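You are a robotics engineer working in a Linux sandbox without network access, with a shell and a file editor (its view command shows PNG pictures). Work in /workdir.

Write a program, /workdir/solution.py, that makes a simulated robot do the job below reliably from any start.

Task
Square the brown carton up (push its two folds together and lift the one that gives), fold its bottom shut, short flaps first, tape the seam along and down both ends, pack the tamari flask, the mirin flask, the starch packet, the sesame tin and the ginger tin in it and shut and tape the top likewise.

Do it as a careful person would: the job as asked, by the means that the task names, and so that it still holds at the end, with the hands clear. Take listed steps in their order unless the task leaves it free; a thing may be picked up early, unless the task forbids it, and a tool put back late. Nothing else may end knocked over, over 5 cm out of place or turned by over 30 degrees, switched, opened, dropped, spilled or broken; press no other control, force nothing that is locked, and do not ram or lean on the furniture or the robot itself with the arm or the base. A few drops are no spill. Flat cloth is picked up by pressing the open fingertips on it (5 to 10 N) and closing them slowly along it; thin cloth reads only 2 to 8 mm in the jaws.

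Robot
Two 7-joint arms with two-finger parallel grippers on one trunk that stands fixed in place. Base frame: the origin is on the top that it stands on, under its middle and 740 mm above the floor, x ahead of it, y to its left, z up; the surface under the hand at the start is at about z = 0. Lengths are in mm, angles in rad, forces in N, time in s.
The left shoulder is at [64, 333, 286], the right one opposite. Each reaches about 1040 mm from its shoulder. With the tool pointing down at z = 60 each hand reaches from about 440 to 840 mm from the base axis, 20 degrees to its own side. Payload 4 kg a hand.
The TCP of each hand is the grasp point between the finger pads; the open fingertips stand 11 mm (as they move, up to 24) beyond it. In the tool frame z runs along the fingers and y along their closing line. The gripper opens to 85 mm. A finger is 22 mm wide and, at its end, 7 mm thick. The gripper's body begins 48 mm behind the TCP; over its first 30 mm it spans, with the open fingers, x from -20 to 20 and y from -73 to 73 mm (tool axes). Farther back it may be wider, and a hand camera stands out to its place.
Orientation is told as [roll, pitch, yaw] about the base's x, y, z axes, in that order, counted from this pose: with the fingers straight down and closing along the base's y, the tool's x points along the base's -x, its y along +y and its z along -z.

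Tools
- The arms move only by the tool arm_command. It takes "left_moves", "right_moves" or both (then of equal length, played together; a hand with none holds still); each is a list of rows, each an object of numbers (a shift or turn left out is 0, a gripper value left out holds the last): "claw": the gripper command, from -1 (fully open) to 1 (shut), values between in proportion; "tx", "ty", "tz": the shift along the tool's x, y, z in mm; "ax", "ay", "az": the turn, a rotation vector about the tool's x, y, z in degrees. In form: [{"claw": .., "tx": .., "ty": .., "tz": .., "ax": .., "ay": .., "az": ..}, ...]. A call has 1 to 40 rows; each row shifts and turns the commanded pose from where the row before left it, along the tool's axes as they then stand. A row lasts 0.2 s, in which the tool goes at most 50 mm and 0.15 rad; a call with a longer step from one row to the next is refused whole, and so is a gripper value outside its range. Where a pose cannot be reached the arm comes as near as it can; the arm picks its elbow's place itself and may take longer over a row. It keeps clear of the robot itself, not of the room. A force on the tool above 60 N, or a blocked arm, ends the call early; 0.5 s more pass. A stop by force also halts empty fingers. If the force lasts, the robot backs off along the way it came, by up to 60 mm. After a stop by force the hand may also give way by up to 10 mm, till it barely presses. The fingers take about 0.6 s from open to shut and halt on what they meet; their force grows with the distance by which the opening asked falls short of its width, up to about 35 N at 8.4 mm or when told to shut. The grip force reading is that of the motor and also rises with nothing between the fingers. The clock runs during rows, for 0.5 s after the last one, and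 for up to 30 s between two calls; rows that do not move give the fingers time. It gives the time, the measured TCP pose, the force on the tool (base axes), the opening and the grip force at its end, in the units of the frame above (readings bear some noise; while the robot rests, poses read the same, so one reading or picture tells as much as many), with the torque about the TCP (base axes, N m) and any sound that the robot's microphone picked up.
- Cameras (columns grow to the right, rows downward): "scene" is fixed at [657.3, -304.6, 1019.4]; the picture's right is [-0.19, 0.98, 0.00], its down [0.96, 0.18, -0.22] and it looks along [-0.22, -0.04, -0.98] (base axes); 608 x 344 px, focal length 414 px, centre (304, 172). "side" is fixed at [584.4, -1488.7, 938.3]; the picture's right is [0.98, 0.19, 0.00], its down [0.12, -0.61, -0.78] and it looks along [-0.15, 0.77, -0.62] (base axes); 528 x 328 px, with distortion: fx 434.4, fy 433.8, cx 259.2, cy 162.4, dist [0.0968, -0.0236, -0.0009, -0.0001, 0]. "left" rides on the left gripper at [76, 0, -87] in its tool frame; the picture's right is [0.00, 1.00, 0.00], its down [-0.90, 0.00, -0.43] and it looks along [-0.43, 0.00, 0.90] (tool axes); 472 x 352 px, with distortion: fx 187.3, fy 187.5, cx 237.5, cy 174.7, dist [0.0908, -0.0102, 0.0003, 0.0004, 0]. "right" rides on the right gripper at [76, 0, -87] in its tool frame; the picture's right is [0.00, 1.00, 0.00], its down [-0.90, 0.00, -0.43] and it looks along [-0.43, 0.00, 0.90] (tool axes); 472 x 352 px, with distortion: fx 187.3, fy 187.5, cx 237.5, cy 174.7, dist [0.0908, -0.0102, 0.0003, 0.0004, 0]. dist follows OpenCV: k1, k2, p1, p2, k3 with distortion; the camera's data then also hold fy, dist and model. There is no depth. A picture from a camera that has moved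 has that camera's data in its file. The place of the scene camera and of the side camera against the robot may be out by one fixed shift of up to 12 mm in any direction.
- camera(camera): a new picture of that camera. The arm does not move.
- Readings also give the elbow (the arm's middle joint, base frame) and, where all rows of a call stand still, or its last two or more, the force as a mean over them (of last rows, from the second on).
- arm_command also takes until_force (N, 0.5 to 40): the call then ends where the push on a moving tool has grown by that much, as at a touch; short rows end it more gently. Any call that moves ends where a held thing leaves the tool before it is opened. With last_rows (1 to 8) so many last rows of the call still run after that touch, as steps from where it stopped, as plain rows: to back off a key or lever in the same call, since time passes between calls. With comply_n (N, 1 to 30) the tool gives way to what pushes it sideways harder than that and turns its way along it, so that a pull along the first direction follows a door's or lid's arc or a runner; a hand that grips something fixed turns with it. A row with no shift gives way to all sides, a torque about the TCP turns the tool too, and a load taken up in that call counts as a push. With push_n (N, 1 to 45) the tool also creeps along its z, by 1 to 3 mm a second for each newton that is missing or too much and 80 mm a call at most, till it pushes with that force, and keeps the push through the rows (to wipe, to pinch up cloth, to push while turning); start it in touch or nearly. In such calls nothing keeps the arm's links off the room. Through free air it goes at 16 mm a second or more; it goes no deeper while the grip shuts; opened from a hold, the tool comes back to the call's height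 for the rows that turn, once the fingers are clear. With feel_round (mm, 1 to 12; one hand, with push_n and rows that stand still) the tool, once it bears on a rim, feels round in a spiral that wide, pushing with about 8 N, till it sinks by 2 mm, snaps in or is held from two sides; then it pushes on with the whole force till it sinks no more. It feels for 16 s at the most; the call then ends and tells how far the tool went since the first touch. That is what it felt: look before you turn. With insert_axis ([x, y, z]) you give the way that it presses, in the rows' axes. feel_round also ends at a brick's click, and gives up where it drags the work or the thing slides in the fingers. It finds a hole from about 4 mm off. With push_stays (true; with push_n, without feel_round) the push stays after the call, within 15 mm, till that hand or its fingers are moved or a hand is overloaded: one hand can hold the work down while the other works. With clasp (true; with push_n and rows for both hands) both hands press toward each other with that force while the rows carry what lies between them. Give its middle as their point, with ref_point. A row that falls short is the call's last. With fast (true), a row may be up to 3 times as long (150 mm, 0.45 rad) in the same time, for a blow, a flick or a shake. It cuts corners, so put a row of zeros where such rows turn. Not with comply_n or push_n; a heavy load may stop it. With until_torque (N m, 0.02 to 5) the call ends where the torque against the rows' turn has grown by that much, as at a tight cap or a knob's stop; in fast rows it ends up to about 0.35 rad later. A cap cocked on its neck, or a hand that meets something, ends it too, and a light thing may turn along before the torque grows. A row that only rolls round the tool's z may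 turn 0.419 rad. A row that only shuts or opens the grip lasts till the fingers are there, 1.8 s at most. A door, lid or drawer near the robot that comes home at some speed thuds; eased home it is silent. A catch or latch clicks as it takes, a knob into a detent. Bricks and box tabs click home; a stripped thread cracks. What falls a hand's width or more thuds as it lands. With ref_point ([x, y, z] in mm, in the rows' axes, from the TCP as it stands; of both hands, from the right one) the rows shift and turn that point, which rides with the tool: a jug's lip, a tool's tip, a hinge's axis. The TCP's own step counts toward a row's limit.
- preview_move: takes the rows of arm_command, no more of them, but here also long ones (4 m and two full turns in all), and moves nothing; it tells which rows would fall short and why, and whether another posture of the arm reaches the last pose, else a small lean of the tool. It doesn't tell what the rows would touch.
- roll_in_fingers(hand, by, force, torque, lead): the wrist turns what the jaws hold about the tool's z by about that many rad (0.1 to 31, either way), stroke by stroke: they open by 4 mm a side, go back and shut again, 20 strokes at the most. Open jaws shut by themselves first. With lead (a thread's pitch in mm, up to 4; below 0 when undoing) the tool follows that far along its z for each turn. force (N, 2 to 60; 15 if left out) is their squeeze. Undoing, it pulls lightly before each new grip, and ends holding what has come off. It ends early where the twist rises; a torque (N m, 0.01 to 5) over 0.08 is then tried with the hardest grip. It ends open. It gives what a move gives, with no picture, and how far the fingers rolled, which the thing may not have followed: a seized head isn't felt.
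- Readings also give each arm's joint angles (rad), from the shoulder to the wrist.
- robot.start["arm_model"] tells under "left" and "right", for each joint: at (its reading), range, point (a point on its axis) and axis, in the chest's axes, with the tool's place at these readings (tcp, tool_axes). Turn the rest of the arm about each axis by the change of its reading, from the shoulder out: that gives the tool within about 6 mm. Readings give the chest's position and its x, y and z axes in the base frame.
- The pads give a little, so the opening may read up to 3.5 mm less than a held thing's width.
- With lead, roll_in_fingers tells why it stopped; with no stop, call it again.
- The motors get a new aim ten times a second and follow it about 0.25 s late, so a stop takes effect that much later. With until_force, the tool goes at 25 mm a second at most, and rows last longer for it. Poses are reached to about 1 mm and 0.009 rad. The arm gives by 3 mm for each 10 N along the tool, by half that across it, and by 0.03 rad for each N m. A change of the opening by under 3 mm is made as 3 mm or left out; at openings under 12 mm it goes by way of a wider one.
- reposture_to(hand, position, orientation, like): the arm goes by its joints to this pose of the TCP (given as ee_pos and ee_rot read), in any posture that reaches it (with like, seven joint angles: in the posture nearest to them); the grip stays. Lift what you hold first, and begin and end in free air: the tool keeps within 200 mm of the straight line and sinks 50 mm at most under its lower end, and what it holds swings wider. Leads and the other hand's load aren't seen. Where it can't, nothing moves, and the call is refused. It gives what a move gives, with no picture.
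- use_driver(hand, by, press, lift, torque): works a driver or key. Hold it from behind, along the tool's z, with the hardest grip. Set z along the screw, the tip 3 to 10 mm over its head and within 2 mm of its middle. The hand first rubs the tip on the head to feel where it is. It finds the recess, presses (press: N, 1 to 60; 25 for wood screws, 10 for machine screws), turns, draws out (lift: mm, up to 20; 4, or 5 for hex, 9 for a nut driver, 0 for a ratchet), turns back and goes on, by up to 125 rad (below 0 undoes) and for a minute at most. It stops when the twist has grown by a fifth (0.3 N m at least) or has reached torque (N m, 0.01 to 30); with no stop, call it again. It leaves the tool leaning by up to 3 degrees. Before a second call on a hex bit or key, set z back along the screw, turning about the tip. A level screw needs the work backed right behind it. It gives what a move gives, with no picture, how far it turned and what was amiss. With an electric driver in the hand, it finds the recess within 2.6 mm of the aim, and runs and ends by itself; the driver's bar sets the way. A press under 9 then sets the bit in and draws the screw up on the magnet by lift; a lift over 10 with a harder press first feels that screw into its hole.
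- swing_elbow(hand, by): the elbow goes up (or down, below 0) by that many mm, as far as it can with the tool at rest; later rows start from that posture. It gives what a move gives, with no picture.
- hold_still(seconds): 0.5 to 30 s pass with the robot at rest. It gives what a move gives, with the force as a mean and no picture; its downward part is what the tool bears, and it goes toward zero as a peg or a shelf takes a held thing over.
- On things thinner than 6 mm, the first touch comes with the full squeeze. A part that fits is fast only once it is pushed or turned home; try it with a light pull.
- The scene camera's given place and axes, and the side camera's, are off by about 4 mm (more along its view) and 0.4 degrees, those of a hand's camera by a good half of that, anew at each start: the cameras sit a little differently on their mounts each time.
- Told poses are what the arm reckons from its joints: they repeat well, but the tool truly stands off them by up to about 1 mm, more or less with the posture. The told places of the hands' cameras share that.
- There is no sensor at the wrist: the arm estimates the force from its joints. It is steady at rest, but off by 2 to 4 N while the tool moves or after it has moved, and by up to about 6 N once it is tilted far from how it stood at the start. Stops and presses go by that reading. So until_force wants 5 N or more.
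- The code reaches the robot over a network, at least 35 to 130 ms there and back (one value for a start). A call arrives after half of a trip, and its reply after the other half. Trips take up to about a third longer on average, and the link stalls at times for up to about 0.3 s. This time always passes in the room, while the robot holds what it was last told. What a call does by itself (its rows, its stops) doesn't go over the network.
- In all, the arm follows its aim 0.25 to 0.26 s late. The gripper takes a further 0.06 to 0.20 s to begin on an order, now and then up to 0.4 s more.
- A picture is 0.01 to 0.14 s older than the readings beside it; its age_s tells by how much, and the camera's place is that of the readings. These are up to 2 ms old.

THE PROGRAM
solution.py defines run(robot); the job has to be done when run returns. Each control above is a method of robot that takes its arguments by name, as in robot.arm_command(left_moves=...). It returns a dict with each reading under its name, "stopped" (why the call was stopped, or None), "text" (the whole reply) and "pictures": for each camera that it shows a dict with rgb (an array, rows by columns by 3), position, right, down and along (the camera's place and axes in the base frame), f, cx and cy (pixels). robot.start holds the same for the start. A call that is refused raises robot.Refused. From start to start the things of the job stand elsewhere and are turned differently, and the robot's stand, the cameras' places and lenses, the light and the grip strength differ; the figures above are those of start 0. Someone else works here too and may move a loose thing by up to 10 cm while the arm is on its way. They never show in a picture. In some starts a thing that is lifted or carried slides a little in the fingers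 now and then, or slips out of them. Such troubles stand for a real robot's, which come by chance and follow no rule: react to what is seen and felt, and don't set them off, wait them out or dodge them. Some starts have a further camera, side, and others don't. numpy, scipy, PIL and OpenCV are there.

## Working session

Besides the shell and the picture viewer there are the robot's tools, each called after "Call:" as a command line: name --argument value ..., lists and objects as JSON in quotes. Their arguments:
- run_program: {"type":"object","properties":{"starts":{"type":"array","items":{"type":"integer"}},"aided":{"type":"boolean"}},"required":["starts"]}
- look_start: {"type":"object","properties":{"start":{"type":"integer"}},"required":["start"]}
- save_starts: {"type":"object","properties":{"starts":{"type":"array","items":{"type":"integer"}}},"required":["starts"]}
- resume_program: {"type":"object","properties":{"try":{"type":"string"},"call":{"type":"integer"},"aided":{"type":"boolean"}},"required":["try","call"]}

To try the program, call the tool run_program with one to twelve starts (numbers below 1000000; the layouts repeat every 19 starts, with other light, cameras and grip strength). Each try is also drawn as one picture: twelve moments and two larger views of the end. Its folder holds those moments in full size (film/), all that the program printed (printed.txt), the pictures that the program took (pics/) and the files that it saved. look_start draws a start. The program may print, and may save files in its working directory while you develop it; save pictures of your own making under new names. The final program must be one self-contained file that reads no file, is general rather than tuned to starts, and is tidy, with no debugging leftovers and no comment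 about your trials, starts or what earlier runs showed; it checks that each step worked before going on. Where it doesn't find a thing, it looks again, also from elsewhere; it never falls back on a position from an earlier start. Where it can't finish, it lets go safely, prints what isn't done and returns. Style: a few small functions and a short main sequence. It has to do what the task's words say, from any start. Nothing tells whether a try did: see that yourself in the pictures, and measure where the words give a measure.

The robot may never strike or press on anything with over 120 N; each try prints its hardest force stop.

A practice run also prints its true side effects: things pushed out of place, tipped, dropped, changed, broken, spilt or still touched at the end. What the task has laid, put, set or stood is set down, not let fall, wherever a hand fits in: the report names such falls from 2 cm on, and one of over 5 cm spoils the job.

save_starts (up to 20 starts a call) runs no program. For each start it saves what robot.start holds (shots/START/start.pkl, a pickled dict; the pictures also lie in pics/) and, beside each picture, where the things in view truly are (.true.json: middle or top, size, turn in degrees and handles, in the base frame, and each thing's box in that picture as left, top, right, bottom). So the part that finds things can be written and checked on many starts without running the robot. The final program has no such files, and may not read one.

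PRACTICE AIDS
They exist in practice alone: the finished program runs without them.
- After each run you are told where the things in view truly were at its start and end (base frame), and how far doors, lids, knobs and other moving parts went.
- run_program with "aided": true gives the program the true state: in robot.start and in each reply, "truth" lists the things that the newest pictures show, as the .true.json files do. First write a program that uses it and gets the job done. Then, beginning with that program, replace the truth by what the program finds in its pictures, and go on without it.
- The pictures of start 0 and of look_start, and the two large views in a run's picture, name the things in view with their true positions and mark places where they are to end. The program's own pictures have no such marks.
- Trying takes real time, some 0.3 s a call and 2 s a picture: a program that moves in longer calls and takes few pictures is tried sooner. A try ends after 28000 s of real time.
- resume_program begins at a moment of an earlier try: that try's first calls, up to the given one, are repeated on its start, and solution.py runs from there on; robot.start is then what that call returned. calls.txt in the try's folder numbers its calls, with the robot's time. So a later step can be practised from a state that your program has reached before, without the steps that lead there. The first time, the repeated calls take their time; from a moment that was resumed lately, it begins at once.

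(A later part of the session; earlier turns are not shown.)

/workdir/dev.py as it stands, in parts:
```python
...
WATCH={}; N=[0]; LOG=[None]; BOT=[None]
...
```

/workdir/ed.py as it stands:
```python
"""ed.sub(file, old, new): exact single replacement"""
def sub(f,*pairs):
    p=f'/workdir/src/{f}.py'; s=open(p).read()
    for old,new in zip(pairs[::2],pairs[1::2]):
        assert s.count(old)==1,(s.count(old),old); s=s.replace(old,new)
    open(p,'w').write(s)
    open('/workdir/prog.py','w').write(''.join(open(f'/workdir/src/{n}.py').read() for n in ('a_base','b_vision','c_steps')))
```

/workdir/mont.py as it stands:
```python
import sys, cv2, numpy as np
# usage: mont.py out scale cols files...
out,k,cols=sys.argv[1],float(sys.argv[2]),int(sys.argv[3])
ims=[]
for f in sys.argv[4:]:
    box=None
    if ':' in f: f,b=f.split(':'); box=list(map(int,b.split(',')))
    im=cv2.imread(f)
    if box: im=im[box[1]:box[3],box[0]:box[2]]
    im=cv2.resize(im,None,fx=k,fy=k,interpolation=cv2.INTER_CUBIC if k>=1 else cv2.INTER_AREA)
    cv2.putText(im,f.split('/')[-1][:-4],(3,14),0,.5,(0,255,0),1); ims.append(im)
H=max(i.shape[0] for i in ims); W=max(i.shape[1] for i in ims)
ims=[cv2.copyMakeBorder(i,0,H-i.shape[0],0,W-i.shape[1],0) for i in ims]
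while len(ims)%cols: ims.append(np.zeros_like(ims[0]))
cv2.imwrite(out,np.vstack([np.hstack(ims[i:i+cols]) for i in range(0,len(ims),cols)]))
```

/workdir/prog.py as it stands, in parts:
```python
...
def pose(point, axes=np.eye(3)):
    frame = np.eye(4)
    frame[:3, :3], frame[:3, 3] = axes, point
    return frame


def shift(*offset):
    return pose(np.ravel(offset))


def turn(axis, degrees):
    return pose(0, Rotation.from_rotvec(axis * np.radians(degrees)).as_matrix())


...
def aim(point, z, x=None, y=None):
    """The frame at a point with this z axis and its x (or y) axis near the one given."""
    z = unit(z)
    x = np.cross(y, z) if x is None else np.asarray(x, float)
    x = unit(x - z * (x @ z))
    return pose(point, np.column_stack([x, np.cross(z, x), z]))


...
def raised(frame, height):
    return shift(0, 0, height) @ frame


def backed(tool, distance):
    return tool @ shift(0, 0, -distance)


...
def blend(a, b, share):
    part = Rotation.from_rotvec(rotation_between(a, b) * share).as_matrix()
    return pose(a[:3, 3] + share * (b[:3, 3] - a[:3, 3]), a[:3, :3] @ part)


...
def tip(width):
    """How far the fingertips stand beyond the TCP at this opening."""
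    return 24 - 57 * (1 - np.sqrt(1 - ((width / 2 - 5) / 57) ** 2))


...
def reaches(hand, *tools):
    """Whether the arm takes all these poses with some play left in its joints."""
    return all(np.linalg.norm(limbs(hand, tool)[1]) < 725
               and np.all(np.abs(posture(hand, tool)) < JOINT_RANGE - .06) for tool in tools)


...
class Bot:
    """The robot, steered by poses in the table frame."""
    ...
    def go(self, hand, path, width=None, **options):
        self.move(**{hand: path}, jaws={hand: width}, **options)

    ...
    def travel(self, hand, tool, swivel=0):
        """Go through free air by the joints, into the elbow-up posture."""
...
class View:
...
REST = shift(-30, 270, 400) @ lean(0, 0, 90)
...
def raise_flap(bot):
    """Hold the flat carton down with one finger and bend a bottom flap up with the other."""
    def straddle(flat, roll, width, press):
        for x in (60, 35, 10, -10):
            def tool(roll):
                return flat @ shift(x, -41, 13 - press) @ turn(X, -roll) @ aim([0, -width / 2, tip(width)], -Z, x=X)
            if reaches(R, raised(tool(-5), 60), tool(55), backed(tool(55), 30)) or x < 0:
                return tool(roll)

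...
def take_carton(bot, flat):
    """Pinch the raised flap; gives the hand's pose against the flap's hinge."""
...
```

```bash
cd /workdir && cat dev.py && cat lg.sh && ./lg.sh 062
```

```text
"""logging, and the true state in place of chosen seeing functions"""
import sys, pickle, os, numpy as np, cv2, traceback
import prog as P
from prog import *
import util
np.set_printoptions(precision=1,suppress=True,linewidth=250)
WATCH={}; N=[0]; LOG=[None]; BOT=[None]
def log(*a):
    print(*a,file=LOG[0],flush=True)
def where():
    f=[l for l in traceback.extract_stack() if l.filename.endswith('prog.py') and l.name not in ('call','move','go','grip','grip_both','travel','look','run','<listcomp>','attempt','roll','follow')]
    return f'{f[-1].name}:{f[-1].lineno}' if f else ''
def xyy(F): return None if F is None else np.array([F[0,3],F[1,3],np.degrees(np.arctan2(F[1,0],F[0,0]))])
def tframe(t,name):
    if name=='carton':
        c=t.get('brown carton inside')
        return c and BASE@spot(*c['top'][:2],c['yaw'])@shift(70,42,0)
    c=t.get('red tape gun' if name=='tape gun' else name)
    return c and BASE@spot(*c['centre'][:2],c['yaw'],29 if name=='tape gun' else 0)
def merged(views):
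    t={}
    for v in views: t.update(v.truth)
    return t
def tbox(t,expected,top,flaps):
    c=t.get('brown carton inside')
    if not c: return None
    y0=xyy(expected)[2]; F=spot(*at(BASE,c['top'])[:2],y0+(c['yaw']+45-y0+90)%180-90); a=list(flaps); known=[0]*4
    for n,v in t.items():
        if n.endswith('flap'):
            p=at(inv(F)@BASE,v['pivot'])
            if p[2]>top-20: i=(0 if p[0]>0 else 1) if abs(p[0])>80 else (2 if p[1]>0 else 3); a[i]=v['now']; known[i]=1
    b=Box(F,tuple(a)); tbox.known=known; return b
def rough_gun(p):
    im=util.rect(p,inv(BASE),850,1300,-250,250,res=2,z=54).astype(float); b,g,r=im.transpose(2,0,1)
    m=((r>1.45*g)&(abs(g-b)<.22*r)&(r>90)).astype(np.uint8); d=cv2.distanceTransform(m,cv2.DIST_L2,3); i,j=np.unravel_index(d.argmax(),d.shape)
    return spot(850+2*j+10,250-2*i-38,90,29)
def t_search_table(views,names):
    t=merged(views); o={n:tframe(t,n) for n in names}
    if 'tape gun' in names and o['tape gun'] is None: o['tape gun']=rough_gun(views[0].picture)
    return {n:f for n,f in o.items() if f is not None}
def t_locate(views,name,frame,reach): return tframe(merged(views),name)
def t_locate_held_gun(view,expected):
    t=view.truth.get('red tape gun')
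    if not t: return None
    tool=expected@GUN_GRASP; return tool@inv(t_gun_grasp(view,tool))
def t_locate_box(views,expected,top,flaps): return tbox(merged(views),expected,top,flaps)
def gun_hand(x,z,a): return shift(x,-17,z)@turn(Y,-a)@DOWN
def t_gun_grasp(view,tool):
    t=view.truth.get('red tape gun')
    if not t: return GUN_GRASP
    c,k=at(inv(tool)@BASE,[t['centre'],t['handles'][0]]); d=c-k; a=np.degrees(np.arctan2(d[2],d[0])); e=-at(gun_hand(0,0,a),c); return gun_hand(e[0],e[2],a)
def t_is_taped(*a): return True
def t_is_inside(*a): return True
def brief(r):
    if isinstance(r,dict): return {k:brief(v) for k,v in r.items()}
    if isinstance(r,Box): return f'{xyy(r.frame)} {np.round(r.flaps)}'
    if isinstance(r,np.ndarray) and r.shape==(4,4): return f'{xyy(r)}' if abs(r[2,2]-1)<1e-6 else f'{r[:3,3]} a{np.degrees(np.arctan2(r[0,2],-r[2,2])):.1f}'
    return r
def carton(t):
    c=t.get('brown carton')
    return '' if not c else f"[{at(BASE,c['centre'])} yaw {c['yaw']+45} tilt {c['tilt']} "+' '.join(''.join(w[0] for w in n.split()[2:])+'=%.0f'%v['now'] for n,v in sorted(t.items()) if 'now' in v and 'carton' in n)+']'
SEE=('locate','locate_box','locate_held_gun','is_taped','is_inside')
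def plain(a):
    if isinstance(a,P.View): return dict(picture=a.picture,truth=a.truth,camera=a.name,hands=a.hands)
    if isinstance(a,Box): return dict(box=tuple(a))
    return [plain(x) for x in a] if isinstance(a,list) else a
def install(truthful=SEE):
    if hasattr(P,'_orig'): return
    P._orig=1; LOG[0]=open('log.txt','w'); os.makedirs('see',exist_ok=True)
    call=Bot.call
    def logged(s,control,**k):
        BOT[0]=s; w=where()
        try: r=call(s,control,**k)
        except Trouble as e: log(w,'TROUBLE',e); raise
        hs=[h for h in HANDS if h+'_moves' in k or k.get('hand')==h]; st=s.state; N[0]+=1
        log(f"#{N[0]} {st['t']:.0f}s {w}",*[f"{h[0].upper()}{s.tool(h)[:3,3].round()} e{gap(s.tool(h),s.goal[h])[0]:.0f} F{s.force(h)} w{s.width(h):.1f}" for h in hs],*[l for l in st['text'].split('\n') if l.startswith('heard')],r or '')
        if r: print(f"#{N[0]}",w,r)
        if w.split(':')[0] in WATCH and control=='arm_command':
            v=s.look(WATCH[w.split(':')[0]]); cv2.imwrite(f'w{N[0]-1:03d}.png',v.picture['rgb'][:,:,::-1]); log('        ',carton(v.truth))
        pickle.dump({k:v for k,v in st.items() if k!='pictures'},open('end.state','wb'))
        return r
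    Bot.call=logged
    def look(s,camera):
        r=s.robot.camera(camera=camera); N[0]+=1; hs=[(s.tool(h),s.width(h)) for h in HANDS]; v=P.View(r['pictures'][camera],hs); v.hands=hs
        v.picture=r['pictures'][camera]; v.truth={t['name']:t for t in r.get('truth',[])}; v.name=camera; v.jaws=s.width(camera) if camera in HANDS else None; return v
    Bot.look=look
    def wrap(name):
        own=getattr(P,name,None); true=globals()['t_'+name]
        def f(*a):
            w=where(); views=a[0] if isinstance(a[0],list) else [a[0]]; t=merged(views)
            r=(true if name in truthful else own)(*a)
            pickle.dump(dict(fn=name,where=w,args=[plain(x) for x in a],result=plain(r)),open(f'see/{N[0]:03d}_{name}.pkl','wb'))
            T=true(*a) if t else None; note='q%.2f'%P.NOTE[-1] if name not in truthful and hasattr(P,'NOTE') else ''
            if name=='locate_held_gun': tool=a[1]@GUN_GRASP; o=[g is not None and brief(inv(g)@tool) for g in (r,T)]
            elif name=='locate_box': o=[brief(r),T and r and f'err {xyy(inv(T.frame)@r.frame)} {np.round(np.subtract(r.flaps,T.flaps)*tbox.known)}',carton(t)]
            elif name=='locate': o=[a[1],brief(r),T is not None and r is not None and f'err {xyy(inv(T)@r)}',carton(t) if a[1]=='carton' else '']
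            else: o=[a[1] if name=='is_inside' else carton(t),r]
            log(f'   #{N[0]} {w} {name}',note,*o)
            if name=='is_inside': log('      ',[(n[:3],at(inv(a[2].frame)@BASE,t[n]['centre']).round().tolist(),t[n].get('tilt')) for n in GOODS if n in t and t[n]['centre'][2]<100 and np.abs(at(inv(a[2].frame)@BASE,t[n]['centre'])).max()<110])
            return r
        setattr(P,name,f)
    for n in SEE: wrap(n)
def go(robot,main=None,truthful=('is_taped','is_inside')):
    install(truthful)
    try: (main or P.run)(robot); print('done')
    except Trouble as e: w=[f'{l.name}:{l.lineno}' for l in traceback.extract_tb(e.__traceback__) if l.filename.endswith('prog.py')]; print('TROUBLE',e,w); log('TROUBLE',e,w)
#!/bin/sh
# lg.sh run [from [to]]: compact log
sed -e 's/  */ /g' -e 's/\[ /[/g' -e 's/\. / /g' -e 's/\.\]/]/g' -e 's/ [lrfb]tf=-\?[01] / /g' -e 's/ [lrfb]tf=-\?[01] / /g' runs/$1*/log.txt | grep -v 'find_box:[0-9]* [LR]\[' | sed -n "${2:-1},${3:-\$}p"
#1 2s square_up:690 L[239 220 380] e1 F[0.1 -0.9 -1 ] w85.1 
#2 14s square_up:691 L[-30 270 400] e0 F[0.5 -0.9 -0.4] w85.1 
#3 14s survey:538 R[744 -110 246] e0 F[-0.1 0.1 -0.2] w85.1 
#4 27s survey:543 R[703 -172 363] e1 F[1.1 0.1 -1.1] w85.1 
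#6 30s survey:543 R[845 -93 367] e1 F[0.5 -1.1 0.7] w85.1 
 #7 survey:545 locate q0.36 carton [874 -80.5 0 ] err [-0.7 3.3 -0 ] 
#8 36s close_in:555 R[909 -165 169] e0 F[-0.4 1.8 1.3] w85.1 
 #9 close_in:556 locate q0.15 carton [875.6 -85.7 0.3] err [0.9 -1.8 0.3] 
#10 39s raise_flap:612 R[912 -169 18] e5 F[0.9 0.2 7.8] w85.7 
#11 40s raise_flap:613 R[913 -166 22] e6 F[-0.7 0.4 6.8] w75.6 
#12 42s raise_flap:616 R[913 -158 31] e6 F[0.4 3.4 6.1] w75.9 
#13 43s raise_flap:616 R[913 -153 34] e3 F[-0 1.1 1.8] w72.0 
#14 45s raise_flap:616 R[911 -145 41] e2 F[-2.1 -1.6 0.3] w67.2 
#15 46s raise_flap:616 R[912 -134 49] e5 F[-1.6 -3.7 4.4] w61.9 
#16 47s raise_flap:617 R[911 -143 57] e1 F[-1.8 -0.7 -1.4] w84.8 
#17 50s raise_flap:618 R[911 -169 169] e1 F[0.8 0.2 -0.8] w84.8 
 #18 close_in:556 locate q0.15 carton [876.3 -87.3 -0.4] err [0.9 -2.7 -0.4] 
#19 51s take_carton:639 R[912 -170 169] e1 F[0.6 0.5 -0.9] w28.3 
#20 54s take_carton:640 R[905 -222 131] e0 F[2 -0.3 0.9] w28.3 
#21 55s take_carton:641 R[906 -222 62] e1 F[1.8 -1.5 2.1] w28.3 
#22 56s take_carton:642 R[906 -184 41] e3 F[1.3 -2.6 6.2] w28.3 
#23 58s take_carton:643 R[905 -183 39] e1 F[1.5 -0.6 2.7] w0.0 
TROUBLE the flap is not between the fingers ['run:1029', 'square_up:692', 'take_carton:644', 'check:24']
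```

```bash
cd /workdir && ls runs/062_start11 runs/062_start11/* | head -80; ./lg.sh 056 1 30
```

```text
runs/062_start11/calls.txt
runs/062_start11/end.state
runs/062_start11/film.png
runs/062_start11/log.txt
runs/062_start11/printed.txt
runs/062_start11/solution.py

runs/062_start11:
calls.txt
end.state
film
film.png
log.txt
pics
printed.txt
see
solution.py

runs/062_start11/film:
00_0s.png
01_14s.png
02_14s.png
03_27s.png
04_36s.png
05_36s.png
06_42s.png
07_42s.png
08_47s.png
09_54s.png
10_54s.png
11_58s.png

runs/062_start11/pics:
000_left.json
000_left.png
000_right.json
000_right.png
000_scene.json
000_scene.png
000_side.json
000_side.png
007_right.json
007_right.png
009_right.json
009_right.png
012_right.json
012_right.png
023_right.json
023_right.png

runs/062_start11/see:
007_locate.pkl
009_locate.pkl
018_locate.pkl
#1 2s square_up:449 L[239 220 380] e1 F[0.1 -0.9 -1 ] w85.1 
#2 14s square_up:450 L[-30 270 400] e0 F[0.5 -0.9 -0.4] w85.1 
#3 14s survey:302 R[744 -110 246] e0 F[-0.1 0.1 -0.2] w85.1 
#4 26s survey:304 R[740 -104 368] e0 F[1.9 0.6 -0.7] w85.1 
 #6 survey:306 search_table {'carton': '[874.7 -83.9 0 ]'} 
#7 32s close_in:315 R[910 -168 169] e0 F[-0.3 0.7 0.5] w85.1 
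 #8 close_in:316 locate carton [874.7 -83.9 0 ] 
#9 34s raise_flap:371 R[910 -167 18] e5 F[-2.6 0.4 8.7] w85.7 
#10 36s raise_flap:372 R[912 -164 22] e6 F[-1.1 0.4 5.9] w75.9 
#11 37s raise_flap:375 R[912 -159 32] e7 F[-0.6 -0.4 7.5] w76.7 
#12 39s raise_flap:375 R[912 -155 38] e6 F[0.9 -3.5 7 ] w73.9 
#13 41s raise_flap:375 R[912 -146 46] e8 F[-1.1 -5.2 9.1] w69.2 
#14 42s raise_flap:375 R[912 -134 53] e10 F[-2.1 -6.5 12.3] w64.1 
#15 43s raise_flap:376 R[910 -141 57] e0 F[-0.7 -0.4 0.1] w85.1 
#16 46s raise_flap:377 R[909 -167 168] e2 F[1.1 0.3 -0.6] w85.1 
 #17 close_in:316 locate carton [875.4 -76.1 0 ] 
#18 49s take_carton:398 R[909 -169 169] e1 F[1.1 1.1 -1 ] w28.0 
#19 52s take_carton:399 R[905 -211 131] e0 F[3 1 0.8] w28.0 
#20 53s take_carton:400 R[905 -211 61] e0 F[2.1 0.4 1.2] w28.0 
#21 54s take_carton:401 R[905 -172 39] e0 F[2.1 -2.6 1.4] w28.0 
#22 55s take_carton:402 R[906 -172 38] e0 F[2.1 -0.6 2.2] w3.6 
#23 58s stand_carton:415 R[904 -125 309] e1 F[-0 0.4 -1.5] w3.6 
#24 61s stand_carton:418 R[640 -113 310] e0 F[1.7 1.4 -1.3] w3.6 
#25 66s stand_carton:418 R[457 43 310] e0 F[1.2 -0.8 -1.2] w3.6 
#26 69s stand_carton:418 R[313 186 310] e1 F[0.4 -0.2 -0.4] w3.6 
#27 71s stand_carton:418 R[267 204 277] e0 F[0.6 -1.1 -0.7] w3.6 
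#28 73s stand_carton:419 R[267 204 217] e0 F[-1.1 -0.4 0.5] w3.6 
#29 74s stand_carton:422 R[267 204 218] e0 F[-0.8 -0.2 1.2] w12.9 
#30 75s stand_carton:423 R[277 165 218] e1 F[-1 2.7 0 ] w12.9 
#31 76s stand_carton:424 R[277 165 218] e0 F[-0.8 3 0 ] w3.6 
```

```bash
cd /workdir && python mont.py v/a.png 2 2 runs/062_start11/pics/012_right.png runs/062_start11/pics/023_right.png runs/062_start11/film/06_42s.png runs/062_start11/film/08_47s.png; cat runs/062_start11/printed.txt | head; python - <<'E'
import json
for t in json.load(open('/workdir/shots/11/pics/000_scene.true.json')) if True else []:
    if 'carton' in t['name']: print(t)
E
ls shots/11/pics
```

```text
TROUBLE the flap is not between the fingers ['run:1029', 'square_up:692', 'take_carton:644', 'check:24']
000_left.json
000_left.png
000_left.true.json
000_right.json
000_right.png
000_right.true.json
000_scene.json
000_scene.png
000_scene.true.json
000_side.json
000_side.png
000_side.true.jsonTraceback (most recent call last):
  File "<stdin>", line 3, in <module>
TypeError: string indices must be integers, not 'str'
```

View /workdir/v/a.png

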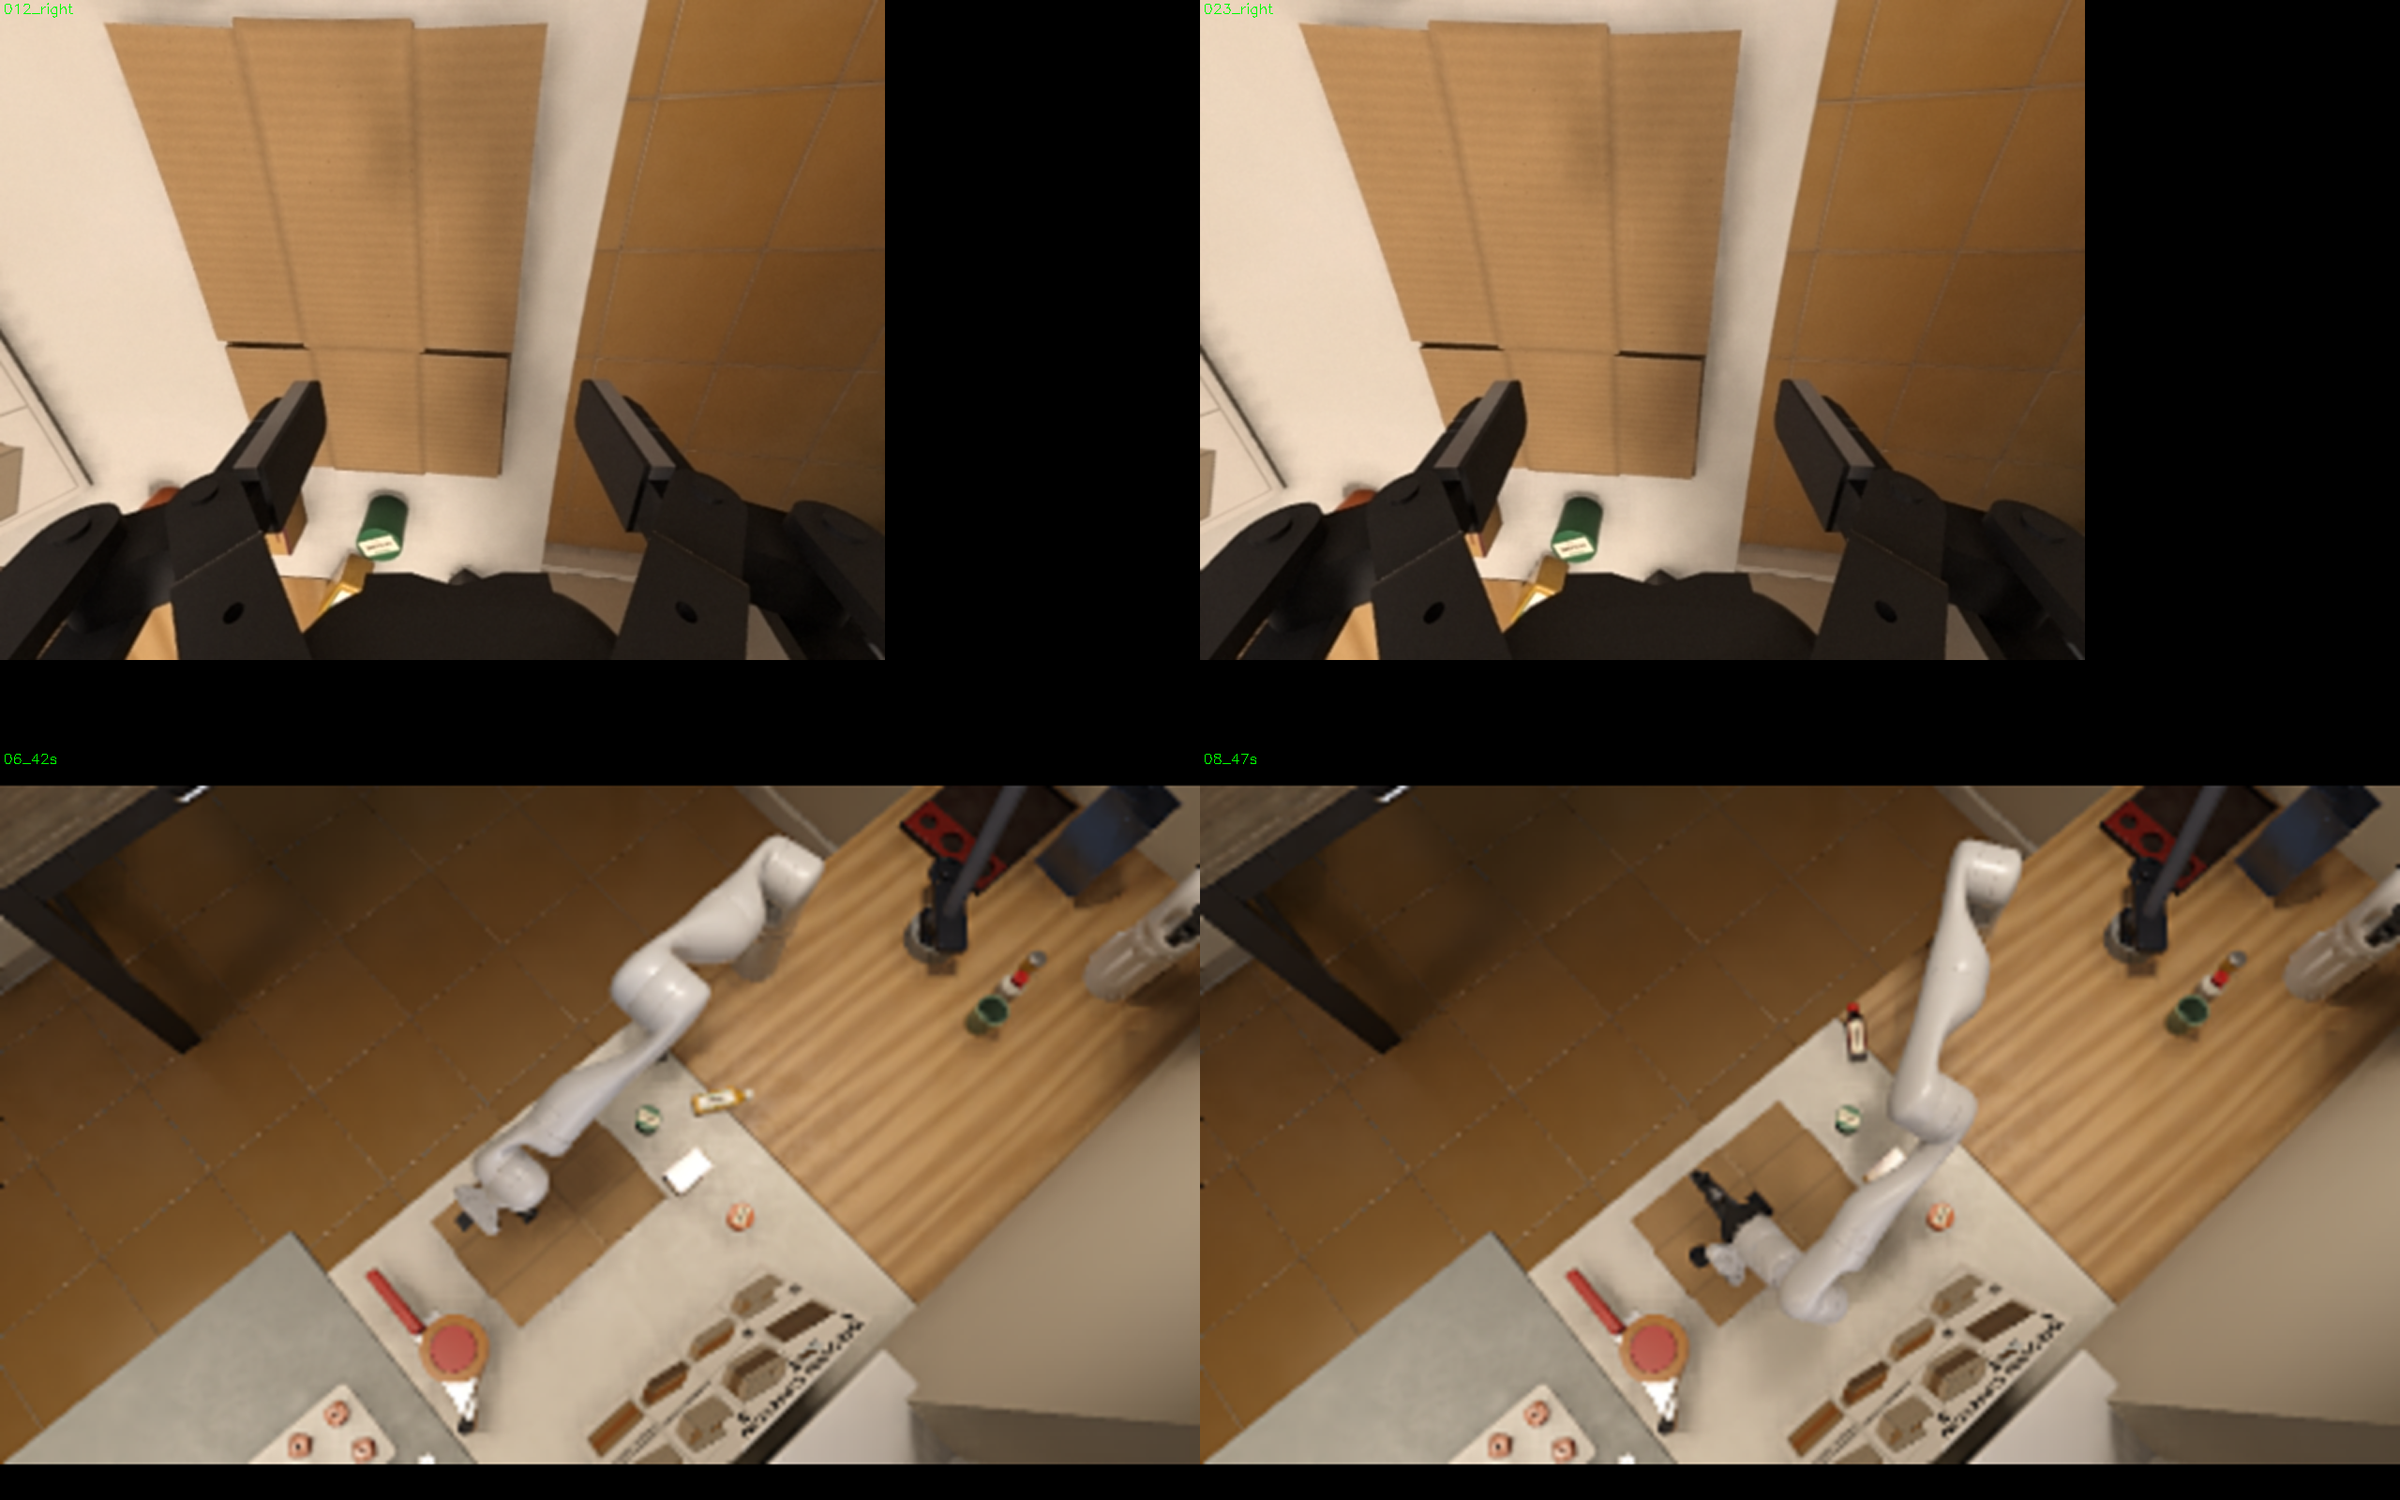

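```bash
cd /workdir && python - <<'E'
from ed import sub
sub('c_steps', '''    def straddle(flat, roll, width, press):
        for x in (60, 35, 10, -10):
            def tool(roll):
                return flat @ shift(x, -41, 13 - press) @ turn(X, -roll) @ aim([0, -width / 2, tip(width)], -Z, x=X)
            if reaches(R, raised(tool(-5), 60), tool(55), backed(tool(55), 30)) or x < 0:
                return tool(roll)
''','''    def straddle(flat, roll, width, press, y=-22):
        """The holding finger's outer corner at y, with the hand rolled about it."""
        for x in (60, 35, 10, -10):
            def tool(roll):
                return flat @ shift(x, y, 13 - press) @ turn(X, -roll) @ aim([0, -7 - width / 2, tip(width)], -Z, x=X)
            if reaches(R, raised(tool(-5), 60), tool(55), backed(tool(55), 30)) or x < 0:
                return tool(roll)
''','''    bot.go(R, [straddle(flat, -5, 85, -5), straddle(flat, -5, 85, 6)], step=20)
    bot.go(R, straddle(flat, -5, 78, 6), 74, wait=2)
    for roll, squeeze, width, press in ((12, 74, 77, 8), (25, 70, 75, 9), (40, 66, 72, 8), (55, 62, 68, 6)):
        end = straddle(flat, roll, width, press)
        bot.go(R, [blend(bot.goal[R], end, .5), end], squeeze, swing=4)
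    bot.go(R, straddle(flat, 55, 85, -3), 85, wait=3)
''','''    bot.go(R, straddle(flat, -5, 85, -15, -37))
    bot.go(R, [straddle(flat, -5, 85, -3, -37), straddle(flat, -5, 85, -3)], step=5)
    bot.go(R, straddle(flat, -5, 85, 11), step=5)
    for roll, width in ((-5, 83), (10, 83), (25, 80), (40, 76), (55, 72)):
        end = straddle(flat, roll, width, 11)
        bot.go(R, [blend(bot.goal[R], end, .5), end], width - 3, swing=4, wait=1)
    bot.go(R, straddle(flat, 55, 85, -5), 85, wait=3)
''')
E
cat > solution.py <<'E'
import sys; sys.path.insert(0,'/workdir')
import dev
from prog import *
def main(robot):
    bot=Bot(robot); bot.gun_home=None
    bot.go(L, pose([240, 220, 380], bot.goal[L][:3, :3]))
    bot.travel(L, REST)
    take_carton(bot, raise_flap(bot))
def run(robot):
    dev.WATCH['raise_flap']='right'
    dev.go(robot,main)
E
```

```text
(no output)
```

Call:
run_program --starts '[11,3]' --aided true

```text
start 11: the program ran to its end; ended at 64 s after 39 calls; force stops 0; side effects: none; picture: runs/063_start11/film.png
truly, at the start (base frame, mm): brown carton middle [510.0, -629.0, 2.0], turned -45.0 degrees; tamari flask middle [225.0, -512.0, 17.0], turned -172.0 degrees; brown carton inside top [480.0, -658.0, 74.0], turned -45.0 degrees; mirin flask middle [347.0, -388.0, 17.0], turned 107.0 degrees; starch packet middle [482.0, -446.0, 18.0], turned 135.0 degrees; sesame tin middle [394.0, -518.0, 19.0], turned 68.0 degrees; ginger tin middle [556.0, -355.0, 20.0], turned -20.0 degrees; brown carton left wall middle [489.0, -607.0, 8.0], turned to 2.0 degrees (shut 90.0, open 0.0); brown carton left bottom flap middle [432.0, -664.0, 8.0], turned to 0.0 degrees (shut 90.0, open 0.0); brown carton front bottom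 flap middle [451.0, -688.0, 2.0], turned to 0.0 degrees (shut 90.0, open 0.0); brown carton left top flap middle [545.0, -551.0, 8.0], turned to 0.0 degrees (shut 90.0, open 0.0); brown carton front top flap middle [569.0, -569.0, 2.0], turned to 0.0 degrees (shut 90.0, open 0.0); brown carton back wall middle [609.0, -728.0, 11.0], turned to 178.0 degrees (shut 90.0, open 0.0); brown carton back bottom flap middle [549.0, -787.0, 11.0], turned to 0.0 degrees (shut 90.0, open 0.0); brown carton back top flap middle [668.0, -668.0, 11.0], turned to 0.0 degrees (shut 90.0, open 0.0); brown carton right wall middle [630.0, -749.0, 4.0], turned to 2.0 degrees (shut 90.0, open 0.0)
truly, at the end (base frame, mm): tamari flask middle [225.0, -512.0, 17.0], turned -172.0 degrees; brown carton inside top [511.0, -624.0, 74.0], turned -43.0 degrees; mirin flask middle [347.0, -388.0, 17.0], turned 107.0 degrees; starch packet middle [482.0, -446.0, 18.0], turned 135.0 degrees; sesame tin middle [394.0, -518.0, 19.0], turned 68.0 degrees; ginger tin middle [556.0, -355.0, 20.0], turned -20.0 degrees; brown carton back bottom flap middle [586.0, -749.0, 15.0], turned to -7.9 degrees (shut 90.0, open 0.0); brown carton right bottom flap middle [611.0, -766.0, 5.0], turned to 0.8 degrees (shut 90.0, open 0.0); brown carton front bottom flap middle [483.0, -654.0, 2.0], turned to 1.0 degrees (shut 90.0, open 0.0); brown carton back wall middle [643.0, -687.0, 11.0], turned to 178.0 degrees (shut 90.0, open 0.0); brown carton left bottom flap middle [463.0, -631.0, 8.0], turned to -0.5 degrees (shut 90.0, open 0.0); brown carton right wall middle [665.0, -708.0, 4.0], turned to 2.0 degrees (shut 90.0, open 0.0); brown carton left wall middle [518.0, -572.0, 8.0], turned to 2.0 degrees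 (shut 90.0, open 0.0); brown carton back top flap middle [699.0, -626.0, 11.0], turned to 0.0 degrees (shut 90.0, open 0.0); brown carton right top flap middle [719.0, -649.0, 4.0], turned to 0.1 degrees (shut 90.0, open 0.0); brown carton front top flap middle [597.0, -531.0, 2.0], turned to 0.2 degrees (shut 90.0, open 0.0)
truly, parts that move: brown carton left wall turns from 90 (shut) to 0 (open) degrees: 2 at the start, 2 to 2 on the way, 2 at the end; brown carton left bottom flap turns from 90 (shut) to 0 (open) degrees: 0 at the start, -0.5 to 0 on the way, -0.5 at the end; brown carton front bottom flap turns from 90 (shut) to 0 (open) degrees: 0 at the start, 0 to 1 on the way, 1 at the end; brown carton left top flap turns from 90 (shut) to 0 (open) degrees: 0 at the start, 0 to 0 on the way, 0 at the end; brown carton front top flap turns from 90 (shut) to 0 (open) degrees: 0 at the start, 0 to 0.2 on the way, 0.2 at the end; brown carton back wall turns from 90 (shut) to 0 (open) degrees: 178 at the start, 178 to 178 on the way, 178 at the end; brown carton back bottom flap turns from 90 (shut) to 0 (open) degrees: 0 at the start, -30.5 to 0.4 on the way, -7.9 at the end; brown carton back top flap turns from 90 (shut) to 0 (open) degrees: 0 at the start, 0 to 0 on the way, 0 at the end
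#22 raise_flap:618 stopped in row 4 (right hand): the held thing left the tool; the commanded pose is now the measured one
TROUBLE the flap is not between the fingers ['take_carton:646', 'check:24']

start 3: the program ran to its end; ended at 65 s after 39 calls; force stops 0; side effects: none; picture: runs/063_start3/film.png
truly, at the start (base frame, mm): brown carton middle [422.0, -502.0, 2.0], turned -53.0 degrees; tamari flask middle [211.0, -491.0, 17.0], turned -105.0 degrees; brown carton inside top [389.0, -527.0, 74.0], turned -53.0 degrees; mirin flask middle [281.0, -375.0, 17.0], turned -45.0 degrees; starch packet middle [331.0, -287.0, 18.0], turned 30.0 degrees; sesame tin middle [398.0, -211.0, 19.0], turned -22.0 degrees; ginger tin middle [503.0, -323.0, 20.0], turned -163.0 degrees; brown carton left wall middle [404.0, -478.0, 8.0], turned to 2.0 degrees (shut 90.0, open 0.0); brown carton left bottom flap middle [340.0, -526.0, 8.0], turned to 0.0 degrees (shut 90.0, open 0.0); brown carton left top flap middle [468.0, -430.0, 8.0], turned to 0.0 degrees (shut 90.0, open 0.0); brown carton front bottom flap middle [355.0, -552.0, 2.0], turned to 0.0 degrees (shut 90.0, open 0.0); brown carton front top flap middle [490.0, -452.0, 2.0], turned to 0.0 degrees (shut 90.0, open 0.0); brown carton back wall middle [506.0, -614.0, 11.0], turned to 178.0 degrees (shut 90.0, open 0.0); brown carton back bottom flap middle [439.0, -664.0, 11.0], turned to 0.0 degrees (shut 90.0, open 0.0); brown carton back top flap middle [573.0, -564.0, 11.0], turned to 0.0 degrees (shut 90.0, open 0.0); brown carton right wall middle [524.0, -639.0, 4.0], turned to 2.0 degrees (shut 90.0, open 0.0)
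truly, at the end (base frame, mm): brown carton middle [428.0, -472.0, 2.0], turned -41.0 degrees; tamari flask middle [211.0, -491.0, 17.0], turned -105.0 degrees; brown carton inside top [400.0, -504.0, 74.0], turned -41.0 degrees; mirin flask middle [281.0, -375.0, 17.0], turned -45.0 degrees; starch packet middle [331.0, -287.0, 18.0], turned 30.0 degrees; sesame tin middle [398.0, -211.0, 19.0], turned -22.0 degrees; ginger tin middle [503.0, -323.0, 20.0], turned -163.0 degrees; brown carton back bottom flap middle [479.0, -627.0, 15.0], turned to -7.2 degrees (shut 90.0, open 0.0); brown carton right bottom flap middle [504.0, -644.0, 5.0], turned to 0.8 degrees (shut 90.0, open 0.0); brown carton back wall middle [533.0, -564.0, 11.0], turned to 178.0 degrees (shut 90.0, open 0.0); brown carton right wall middle [556.0, -584.0, 4.0], turned to 2.0 degrees (shut 90.0, open 0.0); brown carton front bottom flap middle [373.0, -536.0, 2.0], turned to 0.8 degrees (shut 90.0, open 0.0); brown carton left bottom flap middle [353.0, -513.0, 8.0], turned to -0.3 degrees (shut 90.0, open 0.0); brown carton left wall middle [405.0, -453.0, 8.0], turned to 2.0 degrees (shut 90.0, open 0.0); brown carton right top flap middle [608.0, -523.0, 4.0], turned to 0.1 degrees (shut 90.0, open 0.0); brown carton back top flap middle [588.0, -500.0, 11.0], turned to 0.0 degrees (shut 90.0, open 0.0)
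truly, parts that move: brown carton left wall turns from 90 (shut) to 0 (open) degrees: 2 at the start, 2 to 2 on the way, 2 at the end; brown carton left bottom flap turns from 90 (shut) to 0 (open) degrees: 0 at the start, -0.3 to 0 on the way, -0.3 at the end; brown carton left top flap turns from 90 (shut) to 0 (open) degrees: 0 at the start, 0 to 0 on the way, 0 at the end; brown carton front bottom flap turns from 90 (shut) to 0 (open) degrees: 0 at the start, 0 to 0.8 on the way, 0.8 at the end; brown carton front top flap turns from 90 (shut) to 0 (open) degrees: 0 at the start, 0 to 0 on the way, 0 at the end; brown carton back wall turns from 90 (shut) to 0 (open) degrees: 178 at the start, 178 to 178 on the way, 178 at the end; brown carton back bottom flap turns from 90 (shut) to 0 (open) degrees: 0 at the start, -17.2 to 0.4 on the way, -7.2 at the end; brown carton back top flap turns from 90 (shut) to 0 (open) degrees: 0 at the start, 0 to 0 on the way, 0 at the end
#20 raise_flap:618 stopped in row 5 (right hand): the held thing left the tool; the commanded pose is now the measured one
TROUBLE the flap is not between the fingers ['take_carton:646', 'check:24']
```

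```bash
cd /workdir; for s in 11 3; do ./lg.sh 063_start$s 7 36 | cut -c1-220; done; ls runs/063_start11/w*; python mont.py v/a.png 1 4 runs/063_start11/w0{11,13,15,17,19,21,23,25}.png
```

```text
#8 36s close_in:555 R[909 -153 169] e0 F[0.1 1.4 0.4] w85.1 
 #9 close_in:556 locate q0.16 carton [875.5 -85.7 0.3] err [0.9 -1.9 0.3] 
#10 38s raise_flap:613 R[911 -173 34] e1 F[-0.5 0.6 0.5] w85.1 
 
#12 40s raise_flap:614 R[910 -157 21] e1 F[1.4 -1.4 -1 ] w85.1 
 
#14 41s raise_flap:615 R[911 -157 17] e10 F[-4.3 -1.2 14 ] w85.7 
 
#16 42s raise_flap:618 R[913 -157 18] e10 F[-5.2 -2.3 14.2] w83.7 
 
#18 44s raise_flap:618 R[913 -154 30] e9 F[-2.2 -2.9 9.3] w82.9 
 
#20 46s raise_flap:618 R[912 -146 37] e5 F[-0.2 -2.8 4.6] w79.2 
 
#22 47s raise_flap:618 R[911 -136 41] e0 F[-1.8 -3 0.6] w73.9 stopped in row 4 (right hand): the held thing left the tool; the commanded pose is now the measured one
 
#24 48s raise_flap:618 R[911 -134 42] e1 F[-1.4 -2.5 0.2] w73.6 
 
#26 50s raise_flap:618 R[912 -121 50] e5 F[-2.5 -3.1 4.8] w69.7 
 
#28 51s raise_flap:619 R[911 -128 64] e0 F[-1.3 -0 -2.3] w85.1 
 
#30 54s raise_flap:620 R[911 -158 168] e1 F[0.1 1.1 -0.1] w85.1 
 
 #32 close_in:556 locate q0.13 carton [875.4 -66.9 0.6] err [0.8 -1.5 0.6] 
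#33 55s close_in:555 R[886 -139 169] e1 F[1.3 -0.4 -0.8] w85.1 
 #34 close_in:556 locate q0.07 carton [876.3 -66.9 0.1] err [1.6 -1.5 0.1] 
#35 57s take_carton:641 R[886 -139 169] e0 F[1.5 -0.5 -0.8] w27.7 
#36 60s take_carton:642 R[906 -202 131] e1 F[1.1 0.9 1.1] w27.7 
#37 61s take_carton:643 R[906 -202 61] e1 F[1.6 -0.1 1.3] w27.7 
#8 36s close_in:555 R[767 -147 168] e1 F[0.8 -0.3 0.6] w85.2 
 #9 close_in:556 locate q0.16 carton [725.4 -65.7 -8.4] err [2.5 0.4 -0.4] [[653.4 -56.6 2 ] yaw -8.0 tilt 0 bbf=0 bw=178 fbf=0 lbf=0 lw=2 rbf=-0 rw=2]
#10 38s raise_flap:613 R[772 -160 33] e1 F[2.3 -0.1 -0.7] w85.2 
 [[653.4 -56.6 2 ] yaw -8.0 tilt 0 bbf=0 bw=178 fbf=0 lbf=0 lw=2 rbf=-0 rw=2]
#12 39s raise_flap:614 R[774 -145 22] e1 F[2.3 -0.5 -0.6] w85.2 
 [[652.7 -51.6 2 ] yaw -7.0 tilt 0 bbf=0 bw=178 fbf=0 lbf=0 lw=2 rbf=-0 rw=2]
#14 41s raise_flap:615 R[775 -145 16] e9 F[-2.1 -0.7 16.2] w85.6 
 [[652.7 -51.6 5 ] yaw -7.0 tilt 2 bbf=0 bw=178 fbf=0 lbf=0 lw=2 rbf=0 rw=2]
#16 42s raise_flap:618 R[775 -145 17] e9 F[-1.5 -2.5 15.5] w84.0 
 [[652.7 -51.6 5 ] yaw -7.0 tilt 2 bbf=0 bw=178 fbf=0 lbf=0 lw=2 rbf=0 rw=2]
#18 44s raise_flap:618 R[776 -141 28] e7 F[0 -1.7 12.5] w84.4 
 [[653.4 -50.9 5 ] yaw -7.0 tilt 2 bbf=-17 bw=178 fbf=0 lbf=0 lw=2 rbf=0 rw=2]
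#20 46s raise_flap:618 R[777 -133 35] e0 F[1.6 0.1 2.3] w78.8 stopped in row 5 (right hand): the held thing left the tool; the commanded pose is now the measured one
 [[652.7 -46 5 ] yaw -7.0 tilt 2 bbf=-10 bw=178 fbf=0 lbf=0 lw=2 rbf=0 rw=2]
#22 47s raise_flap:618 R[777 -132 33] e2 F[1.1 2.4 3.7] w79.6 
 [[652.7 -46 5 ] yaw -7.0 tilt 2 bbf=-10 bw=178 fbf=0 lbf=0 lw=2 rbf=0 rw=2]
#24 49s raise_flap:618 R[778 -122 42] e0 F[1.1 -0.6 2.6] w75.2 
 [[652.7 -46 5 ] yaw -7.0 tilt 2 bbf=-10 bw=178 fbf=0 lbf=0 lw=2 rbf=0 rw=2]
#26 51s raise_flap:618 R[781 -108 50] e5 F[2.3 -0.4 9.2] w69.2 
 [[654.1 -41.7 5 ] yaw -7.0 tilt 2 bbf=-10 bw=178 fbf=0 lbf=0 lw=2 rbf=0 rw=2]
#28 53s raise_flap:619 R[779 -116 64] e1 F[0.2 0.9 -0.1] w85.2 
 [[653.4 -41 2 ] yaw -7.0 tilt 0 bbf=-10 bw=178 fbf=0 lbf=0 lw=2 rbf=0 rw=2]
#30 55s raise_flap:620 R[774 -146 168] e1 F[1.1 -0.2 -0.6] w85.2 
 [[653.4 -41 2 ] yaw -7.0 tilt 0 bbf=-10 bw=178 fbf=0 lbf=0 lw=2 rbf=0 rw=2]
 #32 close_in:556 locate q0.11 carton [725.4 -48.1 -6.9] err [2.2 1.8 0.1] [[653.4 -41 2 ] yaw -7.0 tilt 0 bbf=-10 bw=178 fbf=0 lbf=0 lw=2 rbf=0 rw=2]
#33 57s close_in:555 R[777 -127 169] e1 F[-0.4 -0 -0.4] w85.2 
 #34 close_in:556 locate q0.12 carton [725.4 -48.1 -6.9] err [2.2 1.8 0.1] [[653.4 -41 2 ] yaw -7.0 tilt 0 bbf=-10 bw=178 fbf=0 lbf=0 lw=2 rbf=0 rw=2]
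#35 58s take_carton:641 R[777 -127 169] e0 F[-0.3 -0.1 -0.4] w28.1 
#36 62s take_carton:642 R[779 -190 131] e0 F[0.6 0.7 -2 ] w28.1 
#37 63s take_carton:643 R[779 -190 61] e1 F[0.4 -1.8 -0.5] w28.1 
runs/063_start11/w010.png
runs/063_start11/w012.png
runs/063_start11/w014.png
runs/063_start11/w016.png
runs/063_start11/w018.png
runs/063_start11/w020.png
runs/063_start11/w022.png
runs/063_start11/w024.png
runs/063_start11/w026.png
runs/063_start11/w028.png
runs/063_start11/w030.png[ WARN:0@0.006] global loadsave.cpp:275 findDecoder imread_('runs/063_start11/w011.png'): can't open/read file: check file path/integrity
Traceback (most recent call last):
  File "/workdir/mont.py", line 10, in <module>
    im=cv2.resize(im,None,fx=k,fy=k,interpolation=cv2.INTER_CUBIC if k>=1 else cv2.INTER_AREA)
cv2.error: OpenCV(4.12.0) /io/opencv/modules/imgproc/src/resize.cpp:4208: error: (-215:Assertion failed) !ssize.empty() in function 'resize'
```

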